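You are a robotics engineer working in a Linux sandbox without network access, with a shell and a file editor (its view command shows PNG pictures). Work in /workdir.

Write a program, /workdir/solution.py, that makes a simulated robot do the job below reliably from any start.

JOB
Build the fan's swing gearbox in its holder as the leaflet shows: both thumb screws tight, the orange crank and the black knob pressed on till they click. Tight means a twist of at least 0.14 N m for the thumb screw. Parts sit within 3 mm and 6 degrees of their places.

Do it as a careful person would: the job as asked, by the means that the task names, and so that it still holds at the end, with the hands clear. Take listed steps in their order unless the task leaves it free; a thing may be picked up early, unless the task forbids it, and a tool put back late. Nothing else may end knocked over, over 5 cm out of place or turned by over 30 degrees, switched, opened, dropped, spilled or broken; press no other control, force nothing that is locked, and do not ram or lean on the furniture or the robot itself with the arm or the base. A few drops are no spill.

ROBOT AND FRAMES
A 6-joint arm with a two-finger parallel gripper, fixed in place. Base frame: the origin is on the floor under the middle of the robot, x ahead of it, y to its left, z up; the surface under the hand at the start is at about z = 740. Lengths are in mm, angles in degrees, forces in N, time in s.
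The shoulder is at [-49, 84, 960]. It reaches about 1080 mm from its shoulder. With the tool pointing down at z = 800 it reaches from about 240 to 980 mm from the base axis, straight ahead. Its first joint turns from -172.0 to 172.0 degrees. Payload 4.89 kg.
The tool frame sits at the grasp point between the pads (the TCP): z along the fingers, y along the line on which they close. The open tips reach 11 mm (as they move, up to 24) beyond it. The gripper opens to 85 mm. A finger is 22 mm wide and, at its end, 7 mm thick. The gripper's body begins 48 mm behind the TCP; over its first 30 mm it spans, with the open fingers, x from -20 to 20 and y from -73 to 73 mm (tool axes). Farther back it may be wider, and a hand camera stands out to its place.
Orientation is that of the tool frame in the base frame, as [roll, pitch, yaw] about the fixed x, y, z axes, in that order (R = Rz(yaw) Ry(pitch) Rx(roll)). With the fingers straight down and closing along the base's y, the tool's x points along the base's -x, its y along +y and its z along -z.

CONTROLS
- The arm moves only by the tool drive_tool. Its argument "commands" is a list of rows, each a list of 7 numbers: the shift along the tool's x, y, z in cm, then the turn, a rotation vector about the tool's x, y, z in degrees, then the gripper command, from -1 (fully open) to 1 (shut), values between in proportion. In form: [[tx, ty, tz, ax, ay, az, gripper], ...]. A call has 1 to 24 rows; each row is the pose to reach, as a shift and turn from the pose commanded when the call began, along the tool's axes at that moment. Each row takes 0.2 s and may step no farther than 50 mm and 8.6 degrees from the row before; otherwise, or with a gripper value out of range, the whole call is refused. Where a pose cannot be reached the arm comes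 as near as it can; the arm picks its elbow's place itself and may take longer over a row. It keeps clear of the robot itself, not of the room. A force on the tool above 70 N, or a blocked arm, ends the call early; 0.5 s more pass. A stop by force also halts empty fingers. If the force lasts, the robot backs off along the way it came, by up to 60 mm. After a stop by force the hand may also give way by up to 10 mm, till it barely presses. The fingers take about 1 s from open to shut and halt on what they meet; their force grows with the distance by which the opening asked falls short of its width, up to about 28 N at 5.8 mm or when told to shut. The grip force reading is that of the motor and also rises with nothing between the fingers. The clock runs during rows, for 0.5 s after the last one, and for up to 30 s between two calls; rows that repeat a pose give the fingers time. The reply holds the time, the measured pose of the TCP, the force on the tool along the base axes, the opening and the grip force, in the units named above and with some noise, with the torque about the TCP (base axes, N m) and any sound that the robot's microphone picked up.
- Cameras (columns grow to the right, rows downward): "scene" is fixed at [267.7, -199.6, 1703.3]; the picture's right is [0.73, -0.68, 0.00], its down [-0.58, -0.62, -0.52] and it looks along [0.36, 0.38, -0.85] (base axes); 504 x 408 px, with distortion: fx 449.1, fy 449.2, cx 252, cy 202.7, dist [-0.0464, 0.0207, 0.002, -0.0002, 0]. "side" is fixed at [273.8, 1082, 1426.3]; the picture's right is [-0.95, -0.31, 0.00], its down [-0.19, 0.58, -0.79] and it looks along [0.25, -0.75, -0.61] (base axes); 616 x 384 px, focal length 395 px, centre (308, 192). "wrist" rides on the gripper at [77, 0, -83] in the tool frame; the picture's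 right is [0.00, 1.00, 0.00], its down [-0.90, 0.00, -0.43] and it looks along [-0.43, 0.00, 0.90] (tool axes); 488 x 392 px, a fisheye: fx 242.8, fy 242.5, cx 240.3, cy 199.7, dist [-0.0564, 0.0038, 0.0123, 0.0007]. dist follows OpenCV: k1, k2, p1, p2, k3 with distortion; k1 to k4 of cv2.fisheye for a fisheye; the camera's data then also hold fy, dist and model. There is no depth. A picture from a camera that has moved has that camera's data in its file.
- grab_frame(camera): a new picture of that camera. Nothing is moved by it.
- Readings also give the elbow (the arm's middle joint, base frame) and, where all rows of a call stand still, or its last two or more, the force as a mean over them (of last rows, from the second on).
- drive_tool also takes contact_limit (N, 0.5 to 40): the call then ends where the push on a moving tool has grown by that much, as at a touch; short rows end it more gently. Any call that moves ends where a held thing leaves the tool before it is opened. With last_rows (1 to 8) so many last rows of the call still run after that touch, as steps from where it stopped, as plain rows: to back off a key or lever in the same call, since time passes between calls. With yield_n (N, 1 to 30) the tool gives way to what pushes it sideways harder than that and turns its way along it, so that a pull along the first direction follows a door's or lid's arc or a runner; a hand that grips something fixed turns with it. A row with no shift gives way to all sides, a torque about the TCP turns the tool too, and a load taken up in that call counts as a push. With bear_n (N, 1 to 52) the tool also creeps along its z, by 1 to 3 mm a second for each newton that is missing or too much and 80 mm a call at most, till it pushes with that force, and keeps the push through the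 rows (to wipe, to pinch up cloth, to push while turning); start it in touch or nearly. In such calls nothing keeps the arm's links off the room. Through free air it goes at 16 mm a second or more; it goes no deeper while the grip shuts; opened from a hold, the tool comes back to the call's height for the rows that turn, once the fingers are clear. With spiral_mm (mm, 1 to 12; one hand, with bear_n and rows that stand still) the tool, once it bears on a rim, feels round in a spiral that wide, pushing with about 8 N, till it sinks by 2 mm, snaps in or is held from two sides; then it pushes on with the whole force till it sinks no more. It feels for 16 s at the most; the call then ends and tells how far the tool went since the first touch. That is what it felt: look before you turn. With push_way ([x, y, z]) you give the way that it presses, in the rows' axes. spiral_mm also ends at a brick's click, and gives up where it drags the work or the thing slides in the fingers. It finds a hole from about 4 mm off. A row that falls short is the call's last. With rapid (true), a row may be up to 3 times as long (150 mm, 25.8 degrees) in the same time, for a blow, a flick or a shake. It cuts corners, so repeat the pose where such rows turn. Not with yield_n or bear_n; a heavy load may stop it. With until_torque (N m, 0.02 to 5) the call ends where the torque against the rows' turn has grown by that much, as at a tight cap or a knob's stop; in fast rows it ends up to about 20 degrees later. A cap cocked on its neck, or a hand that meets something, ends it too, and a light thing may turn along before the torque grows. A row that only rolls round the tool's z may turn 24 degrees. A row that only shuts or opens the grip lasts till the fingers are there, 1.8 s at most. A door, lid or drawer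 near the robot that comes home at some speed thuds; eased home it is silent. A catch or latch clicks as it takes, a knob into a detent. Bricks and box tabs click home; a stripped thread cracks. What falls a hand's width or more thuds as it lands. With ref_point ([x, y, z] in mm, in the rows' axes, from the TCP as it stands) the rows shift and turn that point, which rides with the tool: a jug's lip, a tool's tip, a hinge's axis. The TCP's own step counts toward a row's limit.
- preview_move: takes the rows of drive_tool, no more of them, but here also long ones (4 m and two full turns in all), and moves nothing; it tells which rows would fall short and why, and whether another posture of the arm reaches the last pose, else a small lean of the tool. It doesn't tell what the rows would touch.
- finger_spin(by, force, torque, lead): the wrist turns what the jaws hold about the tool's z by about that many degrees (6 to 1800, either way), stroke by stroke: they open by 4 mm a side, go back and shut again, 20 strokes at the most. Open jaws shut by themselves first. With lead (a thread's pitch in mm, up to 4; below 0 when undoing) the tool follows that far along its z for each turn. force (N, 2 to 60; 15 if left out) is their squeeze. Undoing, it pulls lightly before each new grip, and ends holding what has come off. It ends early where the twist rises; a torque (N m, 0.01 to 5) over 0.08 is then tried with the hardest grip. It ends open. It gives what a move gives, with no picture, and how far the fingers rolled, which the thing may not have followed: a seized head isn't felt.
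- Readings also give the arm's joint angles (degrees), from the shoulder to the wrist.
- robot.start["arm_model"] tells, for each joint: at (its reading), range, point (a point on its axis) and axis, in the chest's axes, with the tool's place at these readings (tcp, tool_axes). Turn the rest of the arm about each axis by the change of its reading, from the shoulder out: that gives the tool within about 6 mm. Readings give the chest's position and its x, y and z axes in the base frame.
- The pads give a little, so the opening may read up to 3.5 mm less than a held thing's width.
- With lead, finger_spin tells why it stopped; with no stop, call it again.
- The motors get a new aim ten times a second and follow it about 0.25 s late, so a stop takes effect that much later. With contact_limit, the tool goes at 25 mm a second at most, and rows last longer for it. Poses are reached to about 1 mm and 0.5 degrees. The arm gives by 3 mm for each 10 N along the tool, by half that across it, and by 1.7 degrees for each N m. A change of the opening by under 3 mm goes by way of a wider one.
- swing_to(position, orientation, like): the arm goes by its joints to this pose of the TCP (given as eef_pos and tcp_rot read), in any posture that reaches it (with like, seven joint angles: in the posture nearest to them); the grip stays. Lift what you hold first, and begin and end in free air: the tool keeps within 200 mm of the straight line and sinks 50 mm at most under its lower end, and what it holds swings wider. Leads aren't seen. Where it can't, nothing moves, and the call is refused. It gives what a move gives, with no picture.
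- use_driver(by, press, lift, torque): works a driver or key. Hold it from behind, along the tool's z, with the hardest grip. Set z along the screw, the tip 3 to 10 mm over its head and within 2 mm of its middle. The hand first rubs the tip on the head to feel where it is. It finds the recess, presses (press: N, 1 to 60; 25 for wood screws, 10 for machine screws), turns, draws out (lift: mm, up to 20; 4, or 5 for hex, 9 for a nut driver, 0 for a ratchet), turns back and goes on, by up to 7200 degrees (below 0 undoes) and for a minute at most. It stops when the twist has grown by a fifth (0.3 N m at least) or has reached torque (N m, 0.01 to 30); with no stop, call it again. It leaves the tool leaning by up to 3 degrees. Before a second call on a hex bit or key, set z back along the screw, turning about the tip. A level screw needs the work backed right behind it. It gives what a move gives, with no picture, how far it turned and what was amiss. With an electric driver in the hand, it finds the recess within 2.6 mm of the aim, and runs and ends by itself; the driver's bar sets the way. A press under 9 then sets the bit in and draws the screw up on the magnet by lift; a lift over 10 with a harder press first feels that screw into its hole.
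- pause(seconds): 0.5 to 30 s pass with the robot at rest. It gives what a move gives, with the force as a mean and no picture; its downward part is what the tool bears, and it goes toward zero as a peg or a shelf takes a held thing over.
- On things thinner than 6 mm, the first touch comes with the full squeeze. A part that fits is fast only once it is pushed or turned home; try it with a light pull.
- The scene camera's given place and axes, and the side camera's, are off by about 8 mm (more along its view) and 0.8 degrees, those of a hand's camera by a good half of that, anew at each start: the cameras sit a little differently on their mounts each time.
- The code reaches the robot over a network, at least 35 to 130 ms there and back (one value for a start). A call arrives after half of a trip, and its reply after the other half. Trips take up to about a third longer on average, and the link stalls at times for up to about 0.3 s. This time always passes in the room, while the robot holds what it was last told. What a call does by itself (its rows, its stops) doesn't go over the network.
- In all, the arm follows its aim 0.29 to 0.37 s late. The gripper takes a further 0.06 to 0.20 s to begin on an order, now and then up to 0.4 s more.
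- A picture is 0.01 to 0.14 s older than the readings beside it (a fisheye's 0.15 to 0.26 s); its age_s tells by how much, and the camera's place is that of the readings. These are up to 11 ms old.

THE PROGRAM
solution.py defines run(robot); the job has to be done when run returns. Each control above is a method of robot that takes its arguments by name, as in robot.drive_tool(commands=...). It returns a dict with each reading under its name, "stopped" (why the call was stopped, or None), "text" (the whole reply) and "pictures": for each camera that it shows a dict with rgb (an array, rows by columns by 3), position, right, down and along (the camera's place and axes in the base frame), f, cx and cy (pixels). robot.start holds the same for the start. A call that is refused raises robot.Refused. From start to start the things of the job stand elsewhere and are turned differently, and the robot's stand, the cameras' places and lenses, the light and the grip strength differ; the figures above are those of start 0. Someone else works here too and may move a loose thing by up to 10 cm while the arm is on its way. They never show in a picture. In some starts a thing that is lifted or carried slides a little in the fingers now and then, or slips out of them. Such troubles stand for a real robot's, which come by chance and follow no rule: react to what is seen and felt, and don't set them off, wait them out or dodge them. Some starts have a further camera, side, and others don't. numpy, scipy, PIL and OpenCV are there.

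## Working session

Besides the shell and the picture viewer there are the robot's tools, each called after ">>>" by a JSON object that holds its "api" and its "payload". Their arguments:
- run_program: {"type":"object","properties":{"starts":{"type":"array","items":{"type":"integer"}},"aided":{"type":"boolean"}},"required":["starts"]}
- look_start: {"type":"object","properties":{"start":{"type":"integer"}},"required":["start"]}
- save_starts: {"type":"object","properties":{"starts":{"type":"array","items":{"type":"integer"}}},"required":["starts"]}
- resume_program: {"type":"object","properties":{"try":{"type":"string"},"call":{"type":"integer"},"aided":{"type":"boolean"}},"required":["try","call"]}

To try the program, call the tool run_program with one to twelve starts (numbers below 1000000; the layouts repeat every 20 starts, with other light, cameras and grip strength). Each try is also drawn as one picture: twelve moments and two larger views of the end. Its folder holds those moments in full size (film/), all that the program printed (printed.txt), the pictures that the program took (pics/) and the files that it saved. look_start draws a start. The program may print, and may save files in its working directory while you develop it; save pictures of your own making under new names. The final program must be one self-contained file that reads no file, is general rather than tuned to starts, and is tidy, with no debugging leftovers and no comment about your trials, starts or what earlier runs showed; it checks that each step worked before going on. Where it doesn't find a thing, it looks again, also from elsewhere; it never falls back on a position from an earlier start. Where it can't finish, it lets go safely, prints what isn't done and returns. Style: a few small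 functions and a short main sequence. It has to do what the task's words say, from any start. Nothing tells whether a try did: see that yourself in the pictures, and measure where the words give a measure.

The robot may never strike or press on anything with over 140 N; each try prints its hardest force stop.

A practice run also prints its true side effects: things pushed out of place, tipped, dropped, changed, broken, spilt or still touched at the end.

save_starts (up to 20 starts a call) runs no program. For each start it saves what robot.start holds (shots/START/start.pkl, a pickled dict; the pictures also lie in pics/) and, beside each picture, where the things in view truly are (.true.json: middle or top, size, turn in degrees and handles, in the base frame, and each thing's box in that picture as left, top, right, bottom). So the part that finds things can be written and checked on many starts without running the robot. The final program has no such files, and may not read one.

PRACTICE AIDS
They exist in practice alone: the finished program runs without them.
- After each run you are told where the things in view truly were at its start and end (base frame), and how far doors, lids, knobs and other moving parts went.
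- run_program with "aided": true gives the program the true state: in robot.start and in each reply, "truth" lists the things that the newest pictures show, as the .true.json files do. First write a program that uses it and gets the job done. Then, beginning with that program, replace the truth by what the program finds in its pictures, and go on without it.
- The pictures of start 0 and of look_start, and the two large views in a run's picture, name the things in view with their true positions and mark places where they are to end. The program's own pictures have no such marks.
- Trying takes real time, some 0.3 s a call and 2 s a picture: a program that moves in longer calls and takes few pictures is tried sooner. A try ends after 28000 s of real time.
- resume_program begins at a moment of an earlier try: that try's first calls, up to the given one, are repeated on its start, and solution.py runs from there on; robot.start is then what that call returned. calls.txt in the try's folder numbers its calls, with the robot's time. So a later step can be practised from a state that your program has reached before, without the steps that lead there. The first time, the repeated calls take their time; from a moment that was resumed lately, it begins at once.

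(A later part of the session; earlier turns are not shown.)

```bash
cd /workdir && ls && wc -l src/*.py && cat mk.sh && cat src/g_job.py
```

```text
base0.py
c0.npy
c1.npy
c2.npy
cal.pkl
cal0.py
dev_arm.py
dev_collect.py
dev_head.py
dev_log.py
dev_m3.py
dev_m4.py
dev_mech.py
dev_mech2.py
dev_survey.py
dims.py
dims2.py
e1.py
ed.py
ld.py
lib.py
mk.sh
mkres.py
mont.py
moved.py
persp.py
pics
rep.sh
runs
seg.sh
shots
show.py
solution.py
src
src_old
start0
t1.py
t10.py
t11.py
t12.py
t13.py
t14.py
t15.py
t16.py
t17.py
t18.py
t19.py
t2.py
t20.py
t21.py
t22.py
t3.py
t4.py
t5.py
t6.py
t7.py
t8.py
t9.py
tab.py
v
  181 src/a_geom.py
   93 src/b_parts.py
  141 src/c_arm.py
  234 src/d_vision.py
  165 src/e_bench.py
  193 src/f_hand.py
  341 src/g_job.py
 1348 total
cat /workdir/src/[a-z]_*.py $@ > /workdir/solution.py


# ---------------------------------------------------------------- looking round

def look_from_high(hand, place, heading, lean=0.0):
    """A look from a height at which the hand clears everything on the table."""
    hand.move(hand.within_reach(hand_down((*place[:2], hand.bench.table + 300), heading, lean)), rest=2)
    return hand.look()


def find_holder(hand):
    """Sweep round the robot till the holder is seen. Gives its rough pose."""
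    bench, first = hand.bench, bearing(hand.tool[:3, 3] - hand.base)
    look_from_high(hand, hand.tool[:3, 3], first)
    for heading in first + np.array([0, 30, -30, 60, -60, 90, -90]):
        view = look_from_high(hand, apply(yawed(hand.base, heading), (560, 0, 0)), heading)
        rough = Bench().discover(HOLDER, [view], HOLDER.rests)
        if rough:
            view = look_from_high(hand, rough.middle, heading)
            holder = Bench().discover(HOLDER, [view], HOLDER.rests)
            if holder and dist(holder.middle, rough.middle) < 30:
                return turned_by_mark(LABEL, holder.pose, bench.sights([view], holder.middle, 120), (0, 180), 6)
    raise Trouble("the holder is not to be seen")


def survey_views(hand):
    """Pictures that cover the table round the holder."""
    places = [(x, -90, 160) for x in (-330, -110, 110, 300)] + [(x, 130, 160) for x in (300, 110, -110, -330)]
    return [hand.look_from(hand_down(place, bearing(hand.holder[:3, 1]))) for place in apply(hand.holder, places)]


def note_fixtures(hand, views):
    bench = hand.bench
    bench.things, bench.table = [Thing(HOLDER, hand.holder), Thing(LABEL, hand.holder)], hand.holder[2, 3] + PLATE.lo[2]
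    bench.discover_leaflet(hand.holder, views)


def survey(hand):
    """Find the holder, calibrate the camera on it, and note where everything lies."""
    bench, hand.holder = hand.bench, find_holder(hand)
    outward, ahead = bearing(hand.holder[:3, 3] - hand.base), bearing(hand.holder[:3, 1])
    high = [look_from_high(hand, apply(hand.holder, (x, 60, 0)), ahead, 15) for x in (150, -150)]
    note_fixtures(hand, high)
    wide = survey_views(hand)
    close = [hand.look_from(hand_down(hand.holder[:3, 3], outward + turn, lean) @ pose((-40, 0, -height)))
             for turn, lean, height in ((0, 0, 150), (-130, 0, 90), (-80, 25, 85), (0, 25, 85), (80, 25, 85), (120, 0, 90))]
    hand.holder = calibrate(hand.lens, high + wide + close, hand.holder)
    note_fixtures(hand, wide)
    for kind in RESTS + sorted(PARTS, key=lambda k: -np.prod(k.solid.hi - k.solid.lo)):
        for _ in kind.seats or [None]:
            bench.discover(kind, wide, kind.rests[kind is WORM:][:1])
    for kind in PARTS:
        for _ in kind.seats[len(bench.loose(kind)):]:
            bench.discover(kind, wide, kind.rests)
    return True


def locate(hand, kind, thing=None):
    """Measure a loose part from close above, and seek it if it is not where it was. Gives it with the views."""
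    bench = hand.bench
    for _ in range(5):
        thing = thing or next(iter(bench.loose(kind)), None) or bench.discover(kind, survey_views(hand), kind.rests)
        if thing:
            place = thing.middle
            views = hand.look_at(place, asides=(-40, 40))
            likeness = bench.follow(thing, views, 5)
            bench.things.remove(thing)
            better = bench.discover(kind, views, kind.rests, max(likeness + 0.05, LIKELY))
            thing = better or (bench.add(kind, thing.pose) if likeness > LIKELY else None)
            if thing and dist(thing.middle, place) < 25:
                return thing, views
    raise Trouble("it is not to be found")


def measure_works(hand, views):
    """Measure the case, which has play in the holder and takes the seated parts along."""
    bench = hand.bench
    for case in bench.seated(CASE):
        others = [t for t in bench.things if t not in (case, hand.held)]
        sights = [Sight(view, case.middle, CASE.solid.radius + 8, others + [Thing(hand.held.kind, view.tool @ hand.grip)])
                  for view in views]
        case.pose = refine(CASE, case.pose, sights, [1, 1, FIXED, FIXED, FIXED, 1])[1]
        for thing in others:
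            if thing.seat is not None:
                thing.pose = case.pose @ thing.seat


def measure_grip(hand, view):
    """Measure how the part sits between the pads."""
    thing, T = hand.held, view.tool @ hand.grip
    sights = [Sight(view, thing.middle, thing.kind.solid.radius + 15, [])]
    hand.grip = inv(view.tool) @ refine(thing.kind, T, sights, [0.3, 0.1, 0.01, 0.05, 0.1, 0.5], view.tool, reach=1)[1]


def steadiness(hand, view):
    """The share of the held part's edges that lie in the picture as they did when it was taken."""
    solid, T = hand.held.kind.solid, view.tool @ hand.grip
    sight = Sight(view, apply(T, solid.middle), solid.radius + 15, [])
    _, uv, normals, far = sight.edges(solid, T)
    (then, strength), (now, _) = [v.nearest_edges(uv, normals, 4) for v in (hand.as_taken, view)]
    weight = (sight.depth[sight.index(uv)] > far) * normals[:, 1] ** 2 * np.clip(strength - 2, 1e-3, 10) + 1e-9
    return np.average(abs(now - then) < 0.8, weights=weight)


# ---------------------------------------------------------------- moving a part

PECKS = [np.zeros(3)] + [apply(yawed((0, 0, 0), 137.5 * n), (0.7 * n ** 0.5, 0, 0)) for n in range(1, 12)]


def target_of(hand, seat):
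    if seat is not None:
        return next((case.pose for case in hand.bench.seated(CASE)), hand.holder) @ seat


def approach(hand, thing, views, seat):
    """Hover over a part and take a last look at it. Gives the grasp with which it can go to its seat, and the width."""
    for _ in range(3):
        grasp, width = choose_grasp(hand, thing, target_of(hand, seat))
        hand.opening, before = min(width + 10, 85), Thing(thing.kind, thing.pose)
        hand.travel(hand.raised([backed(grasp, 30)])[0])
        views = views[-2:] + [hand.look()]
        if hand.bench.follow(thing, views, 3) < FAINT or seen_in_place(hand, thing, views[-1]) < 2 * GONE:
            break
        thing.pose = min(alike(thing.kind, thing.pose, 1), key=lambda T: dist(T[:3, :3], before.pose[:3, :3]))
        if dist(thing.middle, before.middle) < 3 and dist(turn_of(thing.pose @ inv(before.pose)), 0) < 8:
            return thing.pose @ inv(before.pose) @ grasp, width
    raise Trouble("it is not where it was seen")


def take(hand, thing, views, seat):
    grasp, width = approach(hand, thing, views, seat)
    hand.move(backed(grasp, 30), 12)
    if hand.move(grasp, 5, 1, contact_limit=4) or dist(hand.tool[:3, 3], grasp[:3, 3]) < 1.5:
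        hand.fingers(0)
    if not -4 < hand.gap - width < 2.5:
        hand.failed_grasps.append(grasp)
        hand.let_go(width + 10)
        raise Trouble("the fingers didn't close on it")
    grip = inv(hand.tool) @ thing.pose
    grip[1, 3] = (inv(grasp) @ thing.pose)[1, 3]
    hand.held, hand.grip, hand.width, hand.as_taken = thing, grip, width, hand.look()


def choose_end(hand, seat):
    """Where to let the held part go: its pose there, its height over its rest, and whether that is the seat."""
    ends, costs, drops, final = destinations(hand, hand.held, target_of(hand, seat))
    tools = ends @ inv(hand.grip)
    costs = costs + 0.3 * np.linalg.norm((tools - hand.aim)[:, :3, :3], axis=(1, 2))
    end = cheapest(hand, hand.held, ends, inv(hand.grip), costs, (hand.width, hand.width + 6), np.inf)[1]
    if end is None:
        raise Trouble("there is no way to put it down")
    return shifted(ends[end], -drops[end] * UP), drops[end], final[end]


def wriggle(hand):
    """Twist the held part to and fro under a light push, so that a chamfer can lead it in."""
    kind, middle = hand.held.kind, hand.held.middle
    twist = 8 if kind.lathed and kind is not WORM else 1.5
    hand.drive([yawed(middle - min(n / 2, 2) * UP, twist * np.sin(n * np.pi / 4)) @ pose(-middle) @ hand.aim
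                for n in range(1, 13)], contact_limit=12)


def lower(hand, end, drop):
    """Lower the held part into its seat by feel, trying round about wherever it is held up."""
    def sink():
        hand.rise(goal[2, 3] + (drop or -4) - hand.aim[2, 3], 1.5, contact_limit=3)
        return hand.tool[2, 3] - goal[2, 3]

    goal, centre, tries = end @ inv(hand.grip), np.zeros(3), 0
    height = lowest = hand.held.kind.entry
    hand.move(shifted(goal, (hand.aim[2, 3] - goal[2, 3]) * UP), 8)
    while tries < len(PECKS):
        aside, down = centre + PECKS[tries], drop + min(1.5 + 0.5 * tries, 3.3)
        hand.move(shifted(goal, aside + (height + 3) * UP), 5, 1, contact_limit=5)
        height = sink()
        if height > down:
            wriggle(hand)
            height = sink()
        if height <= down:
            return height > drop - 3.3
        if height < lowest - 2:
            centre, lowest, tries = aside, height, 0
        tries += 1
        hand.rise(3.5)
    return False


def press_till_click(hand):
    """Push the held part on, harder step by step. True if it has clicked."""
    for _ in range(4):
        if "snap" not in hand.heard:
            hand.rise(-1.5, 0.5)
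    return "snap" in hand.heard


def set_down(hand):
    thing, (end, drop, _) = hand.held, choose_end(hand, None)
    goal = shifted(end, (drop or -2) * UP) @ inv(hand.grip)
    hand.travel(hand.raised([goal])[0])
    hand.move(goal, 3, contact_limit=2.5)
    hand.let_go()
    thing.pose = end


def put(hand, seat):
    """Put the held part into its seat. False if it can't get there as it is held."""
    thing, (end, drop, final) = hand.held, choose_end(hand, seat)
    if not final:
        return False
    over = shifted(end, thing.kind.entry * UP)
    views = hand.look_at(over[:3, 3], bearing(-(over @ inv(hand.grip))[:3, 0]))
    hand.travel(hand.raised([over @ inv(hand.grip)])[0])
    views.append(hand.look())
    if max([steadiness(hand, view) for view in views]) < 0.25:
        raise Trouble("it has slid in the fingers")
    measure_grip(hand, views[-1])
    measure_works(hand, views)
    end, drop, final = choose_end(hand, seat)
    hand.heard = ""
    if not final or not lower(hand, end, drop):
        raise Trouble("it doesn't go in")
    if thing.kind in (KNOB, CRANK) and not press_till_click(hand):
        print(f"The {thing.kind.name} is pressed down in its place, but no click was heard.")
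    hand.let_go()
    thing.pose, thing.seat = end, seat
    return True


def seen_in_place(hand, thing, view, lift=0):
    """The likeness of a thing where it is thought to be, or so much higher."""
    sights = [Sight(view, thing.middle, thing.kind.solid.radius + 18, [t for t in hand.bench.things if t is not thing])]
    return refine(thing.kind, shifted(thing.pose, lift * UP), sights, [0.4, 0.4, 0.05, 0.5, 0.5, 0.5], reach=1.5)[0]


def is_seated(hand, thing):
    """Look whether a part is there in its seat and right down; in doubt, look again from above."""
    def shown(view):
        down, *higher = [seen_in_place(hand, thing, view, lift) for lift in (0, 4.5, 7, 10)]
        return down > max(GONE, max(higher) - 0.2)

    return shown(hand.look_from(hand.aim)) or all(map(shown, hand.look_at(thing.middle, asides=(-45, 45))))


def in_the_way(hand, kind, seat):
    """A loose part that lies where this one has to go."""
    points = np.vstack([apply(shifted(target_of(hand, seat), lift * UP), kind.solid.points) for lift in (0, 10, 20)])
    return next((t for other in PARTS for t in hand.bench.loose(other)
                 if other is not kind and other.solid.distance(apply(inv(t.pose), points)).min() < 4), None)


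def install(hand, kind, seat):
    """Try once to bring a part to its seat, or else to clear the seat. True if the part sits there."""
    if hand.held:
        set_down(hand)
    blocker = in_the_way(hand, kind, seat)
    thing, views = locate(hand, blocker.kind if blocker else kind, blocker)
    take(hand, thing, views, None if blocker else seat)
    if not blocker and put(hand, seat) and not is_seated(hand, thing):
        thing.seat = None
        raise Trouble("it doesn't sit in its place")
    return thing.seat is not None


# ---------------------------------------------------------------- the screws

LEAD, THREAD = 0.7, 4.5  # how far a thumb screw sinks in one turn, and in all
TWIST = 0.2  # N m; the job asks for 0.14 at least


def run_down(hand, screw):
    """Turn a thumb screw in long strokes till it bears."""
    def rolled(spin, sunk):
        return shifted(level, -sunk * UP) @ yawed((0, 0, 0), spin)

    level = hand_down(apply(screw.pose, (0, 0, 19.5 + tip_depth(21.5))), bearing(screw.middle - hand.base))
    level, sunk = level @ yawed((0, 0, 0), -hand.postures([level])[1][0]), 0.0
    hand.opening = 30
    hand.travel(hand.raised([rolled(-150, 0)])[0])
    if not hand.move(rolled(-150, 0), 5, contact_limit=4):
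        raise Trouble("the fingers met something")
    for _ in range(12):
        hand.fingers(17.5)
        free = hand.drive([rolled(spin, sunk + (spin + 150) / 360 * LEAD) for spin in range(-135, 151, 15)], until_torque=0.08)
        sunk = min(sunk + 300 / 360 * LEAD, THREAD - 0.3)
        hand.fingers(30)
        back = np.linspace(hand.postures([hand.aim])[1][0], -150 if free else 0, 15)
        hand.drive([hand.aim @ yawed((0, 0, 0), spin - back[0]) for spin in back[1:]] + [rolled(back[-1], sunk)])
        if not free:
            break


def tighten(hand, screw, seat):
    """True once the full twist has come up twice running and the head is seen down in its seat."""
    run_down(hand, screw)
    tight = []
    while len(tight) < 8 and tight[-2:] != [True, True]:
        tight.append("rose to the torque" in (hand.call("finger_spin", by=200, force=60, torque=TWIST, lead=LEAD) or ""))
    hand.aim, screw.seat, screw.pose = hand.tool, seat, target_of(hand, seat)
    return all(tight[-2:]) and is_seated(hand, screw)


# ---------------------------------------------------------------- the job

def persist(task, tries, step, *arguments):
    """Repeat a step till it has worked."""
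    for _ in range(tries):
        try:
            if step(*arguments):
                return
        except Trouble as trouble:
            print(f"Trying to {task}: {trouble}.")
    raise Trouble(f"could not {task}")


def assemble(hand):
    for kind in PARTS:
        for seat in kind.seats:
            persist(f"fit the {kind.name}", 12, install, hand, kind, seat)
        for screw in hand.bench.seated(kind) if kind is SCREW else []:
            persist("tighten a thumb screw", 2, tighten, hand, screw, shifted(screw.seat, -THREAD * UP))


def withdraw(hand):
    if hand.held:
        set_down(hand)
    hand.travel(hand.feasible(shifted(hand.aim, 100 * UP)))
    return True


def run(robot):
    hand = Hand(robot)
    try:
        persist("find the holder and the parts", 2, survey, hand)
        assemble(hand)
    except Trouble as trouble:
        missing = [kind.name for kind in PARTS if len(hand.bench.seated(kind)) < len(kind.seats)]
        print(f"Not done: {trouble}. Still to be fitted: {', '.join(missing)}.")
    try:
        persist("take the hand away", 3, withdraw, hand)
    except Trouble as trouble:
        print(f"Not done: {trouble}.")
```

```bash
cd /workdir && cat t22.py && cat dev_log.py && cat ed.py && cat rep.sh seg.sh
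```

```text
from lib import *
import sys,copy
def slide(kind,grip,width,ref,views):
    solid=kind.solid; T=ref.tool@grip; sg=Sight(ref,apply(T,solid.middle),solid.radius+15,[])
    P,uv,n,far=sg.edges(solid,T); ok=sg.depth[sg.index(uv)]>far; P,n=apply(grip,P[ok]),n[ok]
    down=-ref.tool[2,:3]; pv=np.array([0,0,tip_depth(width)-4])
    H=grid(np.arange(0,12.1,.5),steps(18,3)); M=np.array([pose(pv+s*down,(0,a,0))@pose(-pv) for s,a in H])
    UV=np.array([ref.lens.project(apply(inv(ref.lens.mount)@m,P)) for m in M]); i0=int(np.argmin(abs(H).sum(1)))
    def prof(v,UV):
        im=cv2.GaussianBlur(np.sqrt(v.rgb+10),(0,0),.7); L=UV[:,:,None]+steps(3,1)[:,None]*n[:,None]
        p=cv2.remap(im,np.float32(L.reshape(len(UV),-1,2)),None,cv2.INTER_LINEAR).reshape(len(UV),len(P),7,3)
        g=np.linalg.norm(np.diff(p,axis=2),axis=3); g=g-g.mean(2,keepdims=True)
        return g/np.sqrt((g**2).sum(2,keepdims=True)+.1)
    a=prof(ref,UV[i0:i0+1]); sc=np.mean([(prof(v,UV)*a).sum((1,2)) for v in views],0)/(a*a).sum()
    b=sc.argmax(); return sc[i0],sc[b],H[b]
def go(name):
    d,V=run_of(name); o=[]
    for i,v in enumerate(V):
        if v.tag[-1]=='put' and V[i-1].tag[-1]=='put' and V[i-2].tag[-1]=='take':
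            b=state_bench(v.state); k=b.things[v.state['held']].kind; g=v.state['grip']; m=apply(v.tool@g,k.solid.middle)
            c=[u for u in v.truth if u['name']==k.name]; u=min(c,key=lambda u:dist(u['centre'],m)) if c else dict(centre=m*np.nan,tilt=-1)
            o.append((name,i,k.name,*slide(k,g,v.state['width'],V[i-2],V[i-1:i+1]),(m-u['centre']).round(1),u['tilt']))
    return o
import multiprocessing as mp
R=sum(mp.Pool(2).map(go,[f[5:] for a in sys.argv[1:] for f in sorted(glob.glob(f'runs/{a}*'))],1),[])
print(len(R),'kept pct',np.percentile([r[3] for r in R],[0,2,10,50]))
for r in R:
    if r[4]-r[3]>.03 or abs(r[6]).max()>1.8 or r[3]<.5: print(r[0],r[1],r[2],f'{r[3]:.2f} {r[4]:.2f}',*r[5:])


# ================= development wrapper
import pickle, time, traceback
_LOG=[]; _V=[]; _S={'truth':[], 'ctx':[]}
np.set_printoptions(precision=2,suppress=True,linewidth=200)
def _log(*a):
    h=_S.get('hand'); _LOG.append(f"[{_S.get('n',0)} {h.reading['time_s'] if h else 0:.0f}s] "+' '*len(_S['ctx'])+' '.join(str(x) for x in a))
def _state(h): return dict(things=[(t.kind.name,t.pose.copy(),t.seat) for t in h.bench.things],held=h.bench.things.index(h.held) if h.held else None,grip=h.grip,width=h.width,table=h.bench.table,holder=h.holder,mount=h.lens.mount,aim=h.aim)
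def _err(t):
    c=[u for u in _S['truth'] if u['name']==t.kind.name]
    if not c: return ''
    u=min(c,key=lambda u:dist(u['centre'],t.middle)); return f"err {(t.middle-u['centre']).round(1)} tilt {angle(tidy(t.kind,t.pose)[:3,2],UP):.0f}/{u['tilt']}"+('' if t.kind.lathed else f" yaw {bearing(t.pose[:3,0]):.0f}/{u['yaw']:.0f}")
class _Robot:
    def __init__(s,r): s.r=r; s.start=r.start; s.Refused=r.Refused
    def __getattr__(s,n):
        def f(**k):
            r=getattr(s.r,n)(**k); _S['n']=_S.get('n',0)+1; h=_S['hand']
            if r.get('truth'): _S['truth']=r['truth']
            if h.opening==0 and 'finger_gap' in r: _S['gap']=r['finger_gap']
            if n=='grab_frame':
                pic=dict(r['pictures']['wrist']); pic['png']=cv2.imencode('.png',pic.pop('rgb'))[1]
                _V.append(dict(tag=tuple(_S['ctx']),n=_S['n'],pic=pic,reading={k:v for k,v in h.reading.items() if k not in('pictures','truth')},truth=r.get('truth',[]),state=_state(h)))
            elif r['stopped'] or r.get('heard') or 'lower' in _S['ctx'][-1:] and k.get('contact_limit')!=5 and 'contact_limit' in k or n!='drive_tool':
                t=h.held; p=''
                if t:
                    T=pose(r['eef_pos'],Rotation.from_euler('xyz',r['tcp_rot'],degrees=True).as_rotvec(degrees=True))@h.grip
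                    p=f"at {apply(inv(target_of(h,np.eye(4))),T[:3,3]).round(2)} "+_err(Thing(t.kind,T))
                _log('  >',n[:6],p,'F',r['ft_force'],'gap',r['finger_gap'],r.get('heard',''),r.get('fingers rolled',''),(r['stopped'] or '').replace('stopped in ','').replace('the force on the tool changed by as much as was asked','touch').split('; the comm')[0][:90])
            return r
        return f
def _wrap(name,after=None,owner=None):
    f=getattr(owner,name) if owner else globals()[name]
    def g(*a,**k):
        _S['ctx'].append(name if name!='install' else a[1].name); t=time.process_time()
        if name=='install': _log('==',a[1].name)
        try: r=f(*a,**k)
        except Trouble as e:
            if not hasattr(e,'told'): e.told=1; _log('TROUBLE',name,e,'gap',_S.get('gap'))
            raise
        finally: _S['ctx'].pop()
        if after: _log(name,f'v{len(_V)-1}',after(r,*a,**k),f'cpu {time.process_time()-t:.0f}' if time.process_time()-t>4 else '')
        return r
    if owner: setattr(owner,name,g)
    else: globals()[name]=g
_init=Hand.__init__
def _i(s,r): _S['hand']=s; _init(s,r)
Hand.__init__=_i
_wrap('install'); _wrap('survey',lambda r,h:f"{h.holder[:3,3]} {bearing(h.holder[:3,0]):.2f}"); _wrap('locate'); _wrap('put'); _wrap('tighten',lambda r,h,s,_:f'{r} '+_err(s)); _wrap('set_down',lambda r,h:'')
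_wrap('take',lambda r,h,t,*a:f"w {h.width} gap {h.gap} gf {h.reading['grip_force']} lean {angle(h.tool[:3,2],-UP):.0f} tip {apply(inv(h.grip),(0,0,tip_depth(h.width))).round(1)} "+_err(t))
_wrap('steadiness',lambda r,h,v:f'{r:.2f}'); _wrap('seen_in_place',lambda r,h,t,v,l=0:f'{r:.2f} lift {l}')
_wrap('lower',lambda r,h,e,d:f"{r} drop {d}")
_wrap('is_seated',lambda r,h,t:f"{r} "+_err(t))
_wrap('choose_end',lambda r,h,s:f"drop {r[1]} final {r[2]} head {bearing(-(inv(h.holder)@r[0]@inv(h.grip))[:3,0]):.0f} lean {angle((r[0]@inv(h.grip))[:3,2],-UP):.0f}")
_wrap('measure_grip',lambda r,h,v:f"{r} mid {apply(h.grip,h.held.kind.solid.middle)} "+_err(Thing(h.held.kind,h.tool@h.grip)))
_wrap('follow',lambda r,b,t,*a:f"{r:.2f} "+_err(t),Bench)
_wrap('discover',lambda r,b,k,*a:f"{k.name} "+(_err(r) if r else 'NONE'),Bench)
_run=run
def run(robot):
    try: _run(_Robot(robot))
    except Exception: _log(traceback.format_exc()); print(traceback.format_exc()[-600:])
    finally:
        _log('cpu',time.process_time()); open('log.txt','w').write('\n'.join(_LOG)+'\n'); pickle.dump(dict(views=_V,state=_state(_S['hand']),truth=_S['truth']),open('data.pkl','wb'))
def sub(f,a,b,n=1):
    f=f if '.' in f else __import__('glob').glob(f'/workdir/src/{f}_*.py')[0]
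    s=open(f).read(); assert s.count(a)>=1,(f,a); s=s.replace(a,b) if n==0 else s.replace(a,b,n); open(f,'w').write(s)
def between(f,a,b,new):
    f=f if '.' in f else __import__('glob').glob(f'/workdir/src/{f}_*.py')[0]
    s=open(f).read(); i=s.index(a); j=s.index(b,i) if b else len(s); open(f,'w').write(s[:i]+new+s[j:])
# rep.sh RUN : a short line a start
for d in runs/$1_start*; do echo "$d $(grep -m1 survey $d/log.txt | sed -E 's/.*(cpu.*)/\1/')"; awk '/==/{if(n) printf "%s:%s t%d %s| ", n, l, c, s; n=substr($NF,1,4); c=0; l=""; s=""} /> drive_ at/{c++} / follow /{l=l" "$5} /steadiness/{if($5<0.4) s=s"!"$5} END{printf "%s:%s t%d %s\n", n,l,c,s}' $d/log.txt | sed 's/ 0\./ ./g'; grep -E "measure_grip" $d/log.txt | grep -vE "tilt (0|1|2)/(0|1|2|3|179|180|178) |tilt (88|89|90|91|92)/" | cut -c1-140; done
# seg.sh RUN from to : the log between two patterns, condensed
sed -n "/$2/,/$3/p" runs/$1/log.txt | grep -vE "seen_in|NONE" | sed -E 's/ +/ /g; s/> drive_ at//; s/F \[.*\] gap [0-9.]+//; s/row [0-9]+: touch//; s/^\[([0-9]+) [0-9]+s\]/\1/' | awk '/^[0-9]+  \[/{c++; if(c%3&&c>2) next} !/^[0-9]+  \[/{c=0} {print}' | cut -c1-150
```

```bash
cd /workdir && cat src/a_geom.py src/b_parts.py src/c_arm.py
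```

```text
"""Build the fan's swing gearbox in its holder, as the leaflet shows.

The hand camera is calibrated on the holder. Every part is then found by its
colour, measured by fitting its shape to the edges in the pictures, checked in
the fingers, seated by feel and checked again in its place.
Lengths are in mm, angles in degrees; a pose is a 4 x 4 matrix.
"""
import functools
import itertools

import cv2
import numpy as np
from scipy import ndimage
from scipy.spatial.transform import Rotation

UP = np.array([0.0, 0.0, 1.0])
FIXED = 1e-3  # the doubt about a measure that a fit may not change


class Trouble(Exception):
    """A step did not work."""


# ---------------------------------------------------------------- poses

def unit(v):
    v = np.asarray(v, float)
    return v / np.maximum(np.linalg.norm(v, axis=-1, keepdims=True), 1e-9)


def pose(at=(0, 0, 0), turn=(0, 0, 0)):
    """Pose from a position and a rotation vector."""
    T = np.eye(4)
    T[:3, :3] = cv2.Rodrigues(np.radians(np.array(turn, float)))[0]
    T[:3, 3] = at
    return T


def yawed(at, yaw):
    return pose(at, (0, 0, yaw))


def shifted(T, by):
    return pose(by) @ T


def inv(T):
    return np.linalg.inv(T)


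def apply(T, points):
    return np.asarray(points, float) @ T[:3, :3].T + T[:3, 3]


def turn_of(T):
    return Rotation.from_matrix(T[:3, :3]).as_rotvec(degrees=True)


def bearing(v):
    return float(np.degrees(np.arctan2(v[1], v[0])))


def angle(a, b):
    return float(np.degrees(np.arccos(np.clip(unit(a) @ unit(b), -1, 1))))


def wrap(degrees):
    return (degrees + 180) % 360 - 180


def dist(a, b):
    return float(np.linalg.norm(np.subtract(a, b)))


# ---------------------------------------------------------------- shapes

class Box:
    def __init__(self, x0, x1, y0, y1, z0, z1):
        self.lo, self.hi = np.array([x0, y0, z0], float), np.array([x1, y1, z1], float)

    def distance(self, P):
        q = np.maximum(self.lo - P, P - self.hi)
        return np.linalg.norm(np.maximum(q, 0), axis=-1) + np.minimum(q.max(-1), 0)

    def span(self, origin, way):
        """Where rays enter and leave."""
        a, b = (self.lo - origin) / way, (self.hi - origin) / way
        return np.minimum(a, b).max(-1), np.maximum(a, b).min(-1)

    def creases(self):
        """Points on the edges, each with the normals of its two faces."""
        for k in range(3):
            i, j = (k + 1) % 3, (k + 2) % 3
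            n = int(2.3 * (self.hi[k] - self.lo[k]) ** 0.55)
            for a, b in itertools.product((self.lo, self.hi), repeat=2):
                rows = np.zeros((n, 9))
                rows[:, k] = self.lo[k] + (np.arange(n) + 0.5) / n * (self.hi[k] - self.lo[k])
                rows[:, i], rows[:, j], rows[:, 3 + i], rows[:, 6 + j] = a[i], b[j], 1, 1
                yield rows

    def flanks(self, eye):
        return []


class Rod:
    """A cylinder along z."""

    def __init__(self, r, z0, z1, x=0.0, y=0.0):
        self.r, self.axis = r, np.array([x, y])
        self.lo, self.hi = np.array([x - r, y - r, z0], float), np.array([x + r, y + r, z1], float)

    def distance(self, P):
        a = np.linalg.norm(P[..., :2] - self.axis, axis=-1) - self.r
        b = np.maximum(self.lo[2] - P[..., 2], P[..., 2] - self.hi[2])
        return np.hypot(np.maximum(a, 0), np.maximum(b, 0)) + np.minimum(np.maximum(a, b), 0)

    def span(self, origin, way):
        o, d = origin[:2] - self.axis, way[:, :2]
        dd = (d * d).sum(1)
        middle = -(d @ o) / dd
        square = middle ** 2 - (o @ o - self.r ** 2) / dd
        half = np.sign(square) * np.sqrt(abs(square))
        a, b = (self.lo[2] - origin[2]) / way[:, 2], (self.hi[2] - origin[2]) / way[:, 2]
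        return np.maximum(middle - half, np.minimum(a, b)), np.minimum(middle + half, np.maximum(a, b))

    def creases(self):
        t = np.linspace(0, 2 * np.pi, 4 * int(3.1 * self.r ** 0.6), endpoint=False)
        out = np.c_[np.cos(t), np.sin(t), 0 * t]
        for z in (self.lo[2], self.hi[2]):
            yield np.c_[out * self.r + [*self.axis, z], out, 0 * out + UP]

    def flanks(self, eye):
        """Points on the two side lines as seen from eye, each with its normal."""
        to_eye = eye[:2] - self.axis
        if np.linalg.norm(to_eye) <= self.r:
            return
        n = int(2.3 * (self.hi[2] - self.lo[2]) ** 0.55)
        z = self.lo[2] + (np.arange(n) + 0.5) / n * (self.hi[2] - self.lo[2])
        for side in (-1, 1):
            t = np.arctan2(to_eye[1], to_eye[0]) + side * np.arccos(self.r / np.linalg.norm(to_eye))
            out = np.tile([np.cos(t), np.sin(t), 0], (n, 1))
            yield np.c_[out[:, :2] * self.r + self.axis, z, out]


class Solid:
    """Boxes and rods joined, with others cut away."""

    def __init__(self, add, cut=()):
        self.add, self.cut = list(add), list(cut)
        self.lo = np.min([p.lo for p in self.add], 0)
        self.hi = np.max([p.hi for p in self.add], 0)
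        self.middle = (self.lo + self.hi) / 2
        self.corners = np.array(list(itertools.product(*zip(self.lo, self.hi))))
        self.radius = dist(self.lo, self.hi) / 2
        rows = np.vstack([c for p in self.add + self.cut for c in p.creases()])
        P, a, b = rows[:, :3], rows[:, 3:6], rows[:, 6:]
        filled = sum(self.distance(P + 0.1 * (i * a + j * b)) < 0 for i in (-1, 1) for j in (-1, 1))
        self.points, self.tangents = P[filled % 2 == 1], np.cross(a, b)[filled % 2 == 1]

    def distance(self, P):
        d = np.min([p.distance(P) for p in self.add], 0)
        return np.max([d] + [-p.distance(P) for p in self.cut], 0)

    def cast(self, origin, way):
        """How far along each ray the solid is met (inf where it is missed)."""
        way = np.where(abs(way) < 1e-9, 1e-9, way)
        holes = [p.span(origin, way) for p in self.cut]
        first = np.full(len(way), np.inf)
        for p in self.add:
            t, leave = p.span(origin, way)
            for a, b in holes + holes:
                t = np.where((a <= t + 1e-9) & (t < b), b, t)
            first = np.where((0 < t) & (t < leave - 1e-9), np.minimum(t, first), first)
        return first

    def outline(self, eye):
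        """Edge points and their tangents for a look from eye, hidden ones included."""
        rows = np.vstack([np.zeros((0, 6))] + [f for p in self.add for f in p.flanks(eye)])
        P, out = rows[:, :3], rows[:, 3:]
        P = P[(self.distance(P + 0.1 * out) > 0) & (self.distance(P - 0.1 * out) < 0)]
        return np.vstack([self.points, P]), np.vstack([self.tangents, 0 * P + UP])


# ---------------------------------------------------------------- the parts

class Kind:
    """A kind of thing. Its frame has z along its axis and the origin under its foot.

    rests: turns from upright in which it can lie on the table
    twins: turns about its middle that leave it the same; a lathed one may also spin
    pinches: where the fingers can hold it
    seats: its places in the case's frame
    entry: the height over its seat at which it first meets what guides it
    """

    def __init__(self, name, colour, solid, rests=(), twins=(), lathed=False, pinches=(), seats=(), entry=0.0):
        self.name, self.colour, self.solid, self.lathed = name, colour, solid, lathed
        self.pinches, self.seats, self.entry = pinches, seats, entry
        self.rests = [pose(turn=turn) for turn in [(0, 0, 0), *rests]]
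        self.twins = [pose(solid.middle, turn) @ pose(-solid.middle) for turn in [(0, 0, 0), *twins]]


def pinch(width, heights, spread=0.0, at=(0, 0, 0), turn=(0, 0, 0)):
    """A frame whose y is the closing line, the width there, and the patch that the pads can touch."""
    patch = itertools.product(np.linspace(-spread, spread, 1 + int(spread)), [0], np.arange(*heights, 0.5) + 0.25)
    return pose(at, turn), width, np.array(list(patch))


def ring(name, colour, outer, height, width, seats, entry, rests=((0, 90, 0),)):
    return Kind(name, colour, Solid([Rod(outer, 0, height)], [Rod(3.2, 0, height)]), rests, [(0, 180, 0)], True,
                [pinch(width, (0, height))], [pose(at) for at in seats], entry)


SPINDLE_X, GEAR_X, WORM_X, LUG_X = -10.0, 16.4, -30.7, 51.3
BOSSES, LUGS = (SPINDLE_X, GEAR_X), (LUG_X, -LUG_X)
HALF_TURN, TOPPLED = [(0, 0, 180)], [(90, 0, 0), (0, 90, 0), (180, 0, 0)]

CASE = Kind("gear case", "grey", Solid(
    [Box(-43, 43, -28, 28, 0, 4), Box(-43, -40.1, -28, 28, 0, 38), Box(40.1, 43, -28, 28, 0, 38),
     Box(-43, 43, -28, -25.1, 0, 38), Box(-43, 43, 25.1, 28, 0, 38), Box(-6, 6, 28, 34, 0, 6)]
    + [Rod(6.85, 22, 38, x) for x in LUGS] + [Rod(8.9, 4, 9.1, x) for x in BOSSES],
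    [Box(-36.85, -24.55, -28, 28, 18, 38)] + [Rod(6, 4, 9.1, x) for x in BOSSES] + [Rod(2.9, 25, 38, x) for x in LUGS]),
    rests=[(90, 0, 0), (-100, 0, 0), (180, 0, 0)], seats=[pose()], entry=6,
    pinches=[pinch(56, (7, 38), 12)] + [pinch(18, (22, 38), at=(x, 0, 0), turn=(0, 0, 90)) for x in (-49.1, 49.1)])
BUSH = ring("brass bush", "brass", 5.85, 11.9, 11.7, [(x, 0, 4) for x in BOSSES], 5.1)
SADDLE = Kind("worm saddle", "green", Solid(
    [Box(-8.5, 8.5, -4, 4, 0, 19.6)],
    [Box(-3.45, 3.45, -4, 4, 4.8, 19.6), Box(5.7, 8.5, -1.9, 1.9, 0, 19.6), Box(-8.5, -5.7, -1.9, 1.9, 0, 19.6)]),
    TOPPLED, HALF_TURN, pinches=[pinch(7.8, (0, 19.6), 8), pinch(17, (0, 19.6), 3.5, turn=(0, 0, 90))],
    seats=[pose((WORM_X, y, 18)) for y in (26.5, -26.5)], entry=20)
SPINDLE = Kind("clutch spindle", "grey", Solid([Rod(3, 1, 61), Rod(2, 0, 1), Rod(7.8, 10.6, 17)]), [(0, 96, 0)],
               lathed=True, pinches=[pinch(6, (20, 60))], seats=[pose((SPINDLE_X, 0, 6))], entry=10)
GEAR = Kind("large gear", "grey", Solid([Rod(3, 1, 54), Rod(2, 0, 1), Rod(19.5, 11.2, 16)]), [(0, 33, 0), (0, 113, 0)],
            lathed=True, pinches=[pinch(6, (18, 53))], seats=[pose((GEAR_X, 0, 6))], entry=10)
SLEEVE = ring("gear sleeve", "grey", 5.95, 15, 11.8, [(GEAR_X, 0, 22)], 38.5)
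WHEEL = ring("worm wheel", "yellow", 15.4, 7, 29, [(SPINDLE_X, 0, 23)], 44.5, rests=())
WORM = Kind("worm shaft", "grey", Solid([Rod(2, 0, 74), Rod(3, 1.5, 72.5), Rod(4.5, 15, 59)]), [(0, 90, 0)], [(0, 180, 0)], True,
            [pinch(74, (-2.5, 2.5), 2, (0, 0, 37), (90, 0, 0)), pinch(10, (25, 49))],
            [pose((WORM_X, 37, 25.8), (90, 0, 0))], 15)
COLLAR = ring("clutch collar", "red", 8.9, 6.7, 17.6, [(SPINDLE_X, 0, 30)], 37.5)
COVER = Kind("gearbox cover", "blue", Solid(
    [Box(-43.1, 43.1, -28, 28, 0, 3.5), Box(-LUG_X, LUG_X, -4.5, 4.5, 0, 3.5)]
    + [Rod(6.9, 0, 3.5, x) for x in LUGS] + [Rod(8.9, 3.5, 11.8, x) for x in BOSSES],
    [Rod(3.5, 0, 11.8, x) for x in BOSSES] + [Rod(2.6, 0, 3.5, x) for x in LUGS]),
    [(180, 0, 0)], seats=[pose((0, 0, 38))], entry=29.6,
    pinches=[pinch(56, (0, 3.5), 20), pinch(44, (3.5, 11.8), at=(3.2, 0, 0), turn=(0, 0, 90))]
    + [pinch(17.6, (3.5, 11.8), at=(x, 0, 0), turn=(0, 0, a)) for x in BOSSES for a in (-25, 0, 25)])
SCREW = Kind("thumb screw", "brass", Solid([Rod(1.5, 0, 12.2), Rod(4.7, 12.2, 20.55), Rod(10.6, 20.55, 31)]),
             [(0, 66, 0), (0, 90, 0), (0, 180, 0)], lathed=True, pinches=[pinch(21.5, (20.5, 31))],
             seats=[pose((x, 0, 33.5)) for x in LUGS], entry=8)
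KNOB = Kind("pull knob", "black", Solid([Rod(6.25, 0, 10.6), Rod(9.2, 10.6, 20.5)], [Rod(3.1, 0, 9.5)]),
            [(0, 75, 0), (0, 90, 0), (0, 180, 0)], lathed=True, pinches=[pinch(18.5, (10.6, 20.5))],
            seats=[pose((SPINDLE_X, 0, 58.3))], entry=9.3)
CRANK = Kind("swing crank", "orange", Solid([Rod(12.9, 0, 9.6), Rod(2, 9.6, 17, 9)], [Rod(3.2, 0, 9.6)]), [(0, 199, 0)],
             pinches=[pinch(25.3, (0, 9.6), turn=(0, 0, a)) for a in range(0, 180, 45)],
             seats=[pose((GEAR_X, 0, 50.8))], entry=10)
PIN = Kind("crank pin", "grey", Solid(CRANK.solid.add[1:]))
PARTS = [CASE, BUSH, SADDLE, SPINDLE, GEAR, SLEEVE, WHEEL, WORM, COLLAR, COVER, SCREW, KNOB, CRANK]

LABEL = Kind("label", "grey", Solid([Box(-35.3, 35.3, -52.3, -40.05, 0, 0.15)]))
PLATE = Solid([Box(-74.8, 74.8, -55.75, 55.75, -10, 0)] + LABEL.solid.add)
HOLDER = Kind("holder", "red", Solid(PLATE.add + [
    Box(-36, 36, -35.3, -30, 0, 6), Box(-36, -7.6, 30, 35.3, 0, 6), Box(7.6, 36, 30, 35.3, 0, 6),
    Box(45, 50.4, -22, 22, 0, 6), Box(-50.4, -45, -22, 22, 0, 6)]))
RESTS = [
    Kind("rack", "wood", Solid([Box(-99.7, 99.7, -29.5, 29.5, 0, 5), Box(-82, 82, -12, 12, 5, 19.5)],
                               [Rod(4, 9, 19.5, x) for x in (-5, 5)]), twins=HALF_TURN),
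    Kind("cover rest", "wood", Solid([Box(-74.5, 74.5, -44.7, 44.7, 0, 5)]
                                     + [Box(x - 4, x + 4, -22, 22, 5, 19) for x in (-32.2, 15.4)])),
    Kind("cradle", "wood", Solid([Box(-23.7, 23.7, -46.8, 46.8, 0, 5)] + [Box(-9, 9, y - 3, y + 3, 5, 17.6) for y in (-29, 29)],
                                 [Box(-3.5, 3.5, -40, 40, 13, 17.6)]), twins=HALF_TURN)]
PERCHES = {SPINDLE: 9.3, WORM: 11.5}  # how high these parts lie in their rests
LEAFLET = Kind("leaflet", "grey", Solid([Box(-215, 215, 0, 130, 0, 312)]))
LEAFLET_LEAN = 28


# ---------------------------------------------------------------- the arm

def tip_depth(gap):
    """How far the finger tips reach beyond the TCP at an opening."""
    return float(np.interp(gap, [0, 13, 25, 42, 59, 72, 85], [23.8, 23.9, 23.4, 21.8, 18.9, 15.5, 10.8]))


def hand_down(at, heading, lean=0.0):
    """Tool pose with the fingers down and the camera looking toward heading."""
    return yawed(at, heading) @ pose(turn=(0, 180 - lean, 0))


def backed(tools, way):
    """Tool poses, drawn back along the pads as steeply upward as can be."""
    tools, across = np.array(tools), tools[..., :3, 1]
    tools[..., :3, 3] += way * unit(UP - across * across[..., 2:])
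    return tools


@functools.lru_cache(None)
def hand_solid(gap):
    """What the camera sees of the hand, in the tool frame."""
    tip, g = tip_depth(gap), gap / 2
    half = [(11, g, g + 7, tip - 38, tip), (7.5, g + 7, g + 13, tip - 45, tip - 6),
            (14, g + 2, g + 34, tip - 60, tip - 40), (19.5, g / 2, g + 16, tip - 75, tip - 42)]
    return Solid([Box(-x, x, *sorted((side * a, side * b)), z0, z1) for x, a, b, z0, z1 in half for side in (-1, 1)]
                 + [Box(-20, 20, -75, 75, -120, -48)])


@functools.lru_cache(None)
def hand_balls(gap):
    """Balls (x, y, z, radius) that fill the hand, in the tool frame."""
    tip, g = tip_depth(gap), gap / 2
    half = [(x, g + y, tip - 1, 1) for x in (-10, -5, 0, 5, 10) for y in (1, 5.5)]
    half += [(x, g + 3.5, tip - z, 3.5) for x in (-8, 0, 8) for z in (6, 12, 19, 26, 33)]
    half += [(x, g + 9, tip - z, 4) for x in (-4, 4) for z in (9, 18, 27, 36)]
    half += [(x, g + y, tip - z, 7) for x in (-9, 9) for y, z in ((8, 46), (18, 52), (27, 52))]
    half += [(x, g / 2 + 14, tip - 66, 8) for x in (-12, 12)]
    half += [(0, g / 2 + 40, tip - 70, 15), (0, 25, -72, 21), (0, 54, -72, 21)]
    body = [(0, 0, z, 44) for z in (-112, -145, -180)] + [(-48, 0, -135, 30)]
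    camera = [(82, 0, -93, 21), (60, 0, -118, 12)]
    return np.array(half + [(x, -y, z, r) for x, y, z, r in half] + body + camera, float)


class Arm:
    """Moves the tool and keeps track of the pose that it was last told."""

    def __init__(self, robot):
        self.robot, self.reading = robot, robot.start
        self.aim, self.opening, self.heard = self.tool, 85.0, ""
        model = robot.start["arm_model"]
        base, shoulder, _, elbow, wrist, bend, roll = np.array(model["point"])
        across, along = np.array(model["axis"][1]), np.array(model["axis"][6])
        roll = roll + (bend - roll) @ along * along
        self.base = base + robot.start["chest position"]
        self.offset, self.wrist_offset = (roll - base) @ across, (wrist - base) @ across
        self.hand_length, self.wrist_length = dist(roll, model["tcp"]), dist(roll, bend)
        self.length = sum(np.linalg.norm(np.cross(v, across)) for v in (elbow - shoulder, wrist - elbow))

    @property
    def tool(self):
        turn = Rotation.from_euler("xyz", self.reading["tcp_rot"], degrees=True)
        return pose(self.reading["eef_pos"], turn.as_rotvec(degrees=True))

    @property
    def gap(self):
        return self.reading["finger_gap"]

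    def postures(self, poses):
        """For each tool pose: the reach to spare, the last joint's angle, and balls that fill the wrist."""
        x, y, z, tcp = np.asarray(poses)[:, :3].transpose(2, 0, 1)
        roll = tcp - self.hand_length * z - self.base
        radius = np.hypot(roll[:, 0], roll[:, 1])
        first = np.arctan2(roll[:, 1], roll[:, 0]) - np.arcsin(np.minimum(self.offset / radius, 1))
        across = np.c_[-np.sin(first), np.cos(first), 0 * first]
        out = unit(np.cross(z, across))
        bend = roll - self.wrist_length * out
        stretch = bend - self.offset * across
        spin = np.degrees(np.arctan2((y * out).sum(1), -(x * out).sum(1)))
        spare = np.min([self.length - 8 - np.linalg.norm(stretch, axis=1), radius - self.offset - 100,
                        2 * (169 - abs(spin)), 300 * (0.9 - abs((z * across).sum(1)))], 0)
        wrist = stretch + self.wrist_offset * across
        balls = np.stack([roll + 30 * z, roll - 20 * z, bend, wrist, wrist - 90 * unit(stretch)], 1) + self.base
        return spare, spin, np.pad(balls, [(0, 0), (0, 0), (0, 1)], constant_values=58)

    def within_reach(self, T):
        """The pose, drawn in toward the shoulder as far as needed."""
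        inward = unit((self.base - T[:3, 3]) * [1, 1, 0])
        poses = [shifted(T, inward * way) for way in range(0, 400, 10)]
        return poses[np.argmax(self.postures(poses)[0] > 15)]

    def call(self, name, **arguments):
        try:
            self.reading = getattr(self.robot, name)(**arguments)
        except self.robot.Refused as refusal:
            raise Trouble(f"a move was refused ({refusal})") from refusal
        self.heard += str(self.reading.get("heard", ""))
        return self.reading["stopped"]

    def drive(self, path, **options):
        """Go through tool poses, one a row. False if the arm was stopped on the way."""
        for first in range(0, len(path), 24):
            start, poses = self.aim, path[first:first + 24]
            rows = [[*map(float, S[:3, 3] / 10), *map(float, turn_of(S)), 1 - self.opening / 42.5] for S in inv(start) @ poses]
            stopped = self.call("drive_tool", commands=rows, **options)
            self.aim = poses[-1]
            miss = inv(self.aim) @ self.tool
            if "on the row's line" in (stopped or ""):
                way = [T for a, b in zip([start, *poses], poses) for T in self.line(a, b, 0.2, 0.2)]
                self.aim = way[np.linalg.norm((way - self.tool) * [20, 20, 20, 1], axis=(1, 2)).argmin()]
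                return False
            if stopped or "bear_n" in options or np.linalg.norm(np.r_[miss[:3, 3], 3 * turn_of(miss)]) > 8:
                self.aim = self.tool
                return False
        share = np.interp(dist(start[:3, 3], self.aim[:3, 3]), [0, 2], [0, 0.25])
        self.aim = self.aim @ pose(share * miss[:3, 3], share * turn_of(miss))
        return True

    def line(self, start, goal, step=40.0, turn=7.5):
        """Poses on a straight way, turning the way round that the last joint allows."""
        def split(T):
            tilt = unit(np.cross(-UP, T[:3, 2])) * angle(-UP, T[:3, 2])
            outward, spin = bearing(T[:3, 3] - self.base), self.postures([T])[1][0]
            heading = wrap(bearing(-(pose(turn=-tilt) @ T)[:3, 0]) - outward)
            return np.r_[T[:3, 3], tilt, outward - spin + wrap(heading + spin)]

        a, b = split(start), split(goal)
        n = int(max(dist(a[:3], b[:3]) / step, (dist(a[3:6], b[3:6]) + abs(a[6] - b[6])) / turn)) + 1
        return [pose(q[:3], q[3:6]) @ hand_down((0, 0, 0), q[6]) for q in np.linspace(a, b, n + 1)[1:]]

    def move(self, goal, step=40.0, rest=0, **options):
        return self.drive(self.line(self.aim, goal, step) + [goal] * rest, **options)

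    def rise(self, height, step=15.0, **options):
        return self.move(shifted(self.aim, height * UP), step, **options)

    def fingers(self, opening):
        self.opening = float(np.clip(opening, 0, 85))
        self.drive([self.aim] * 2)
```

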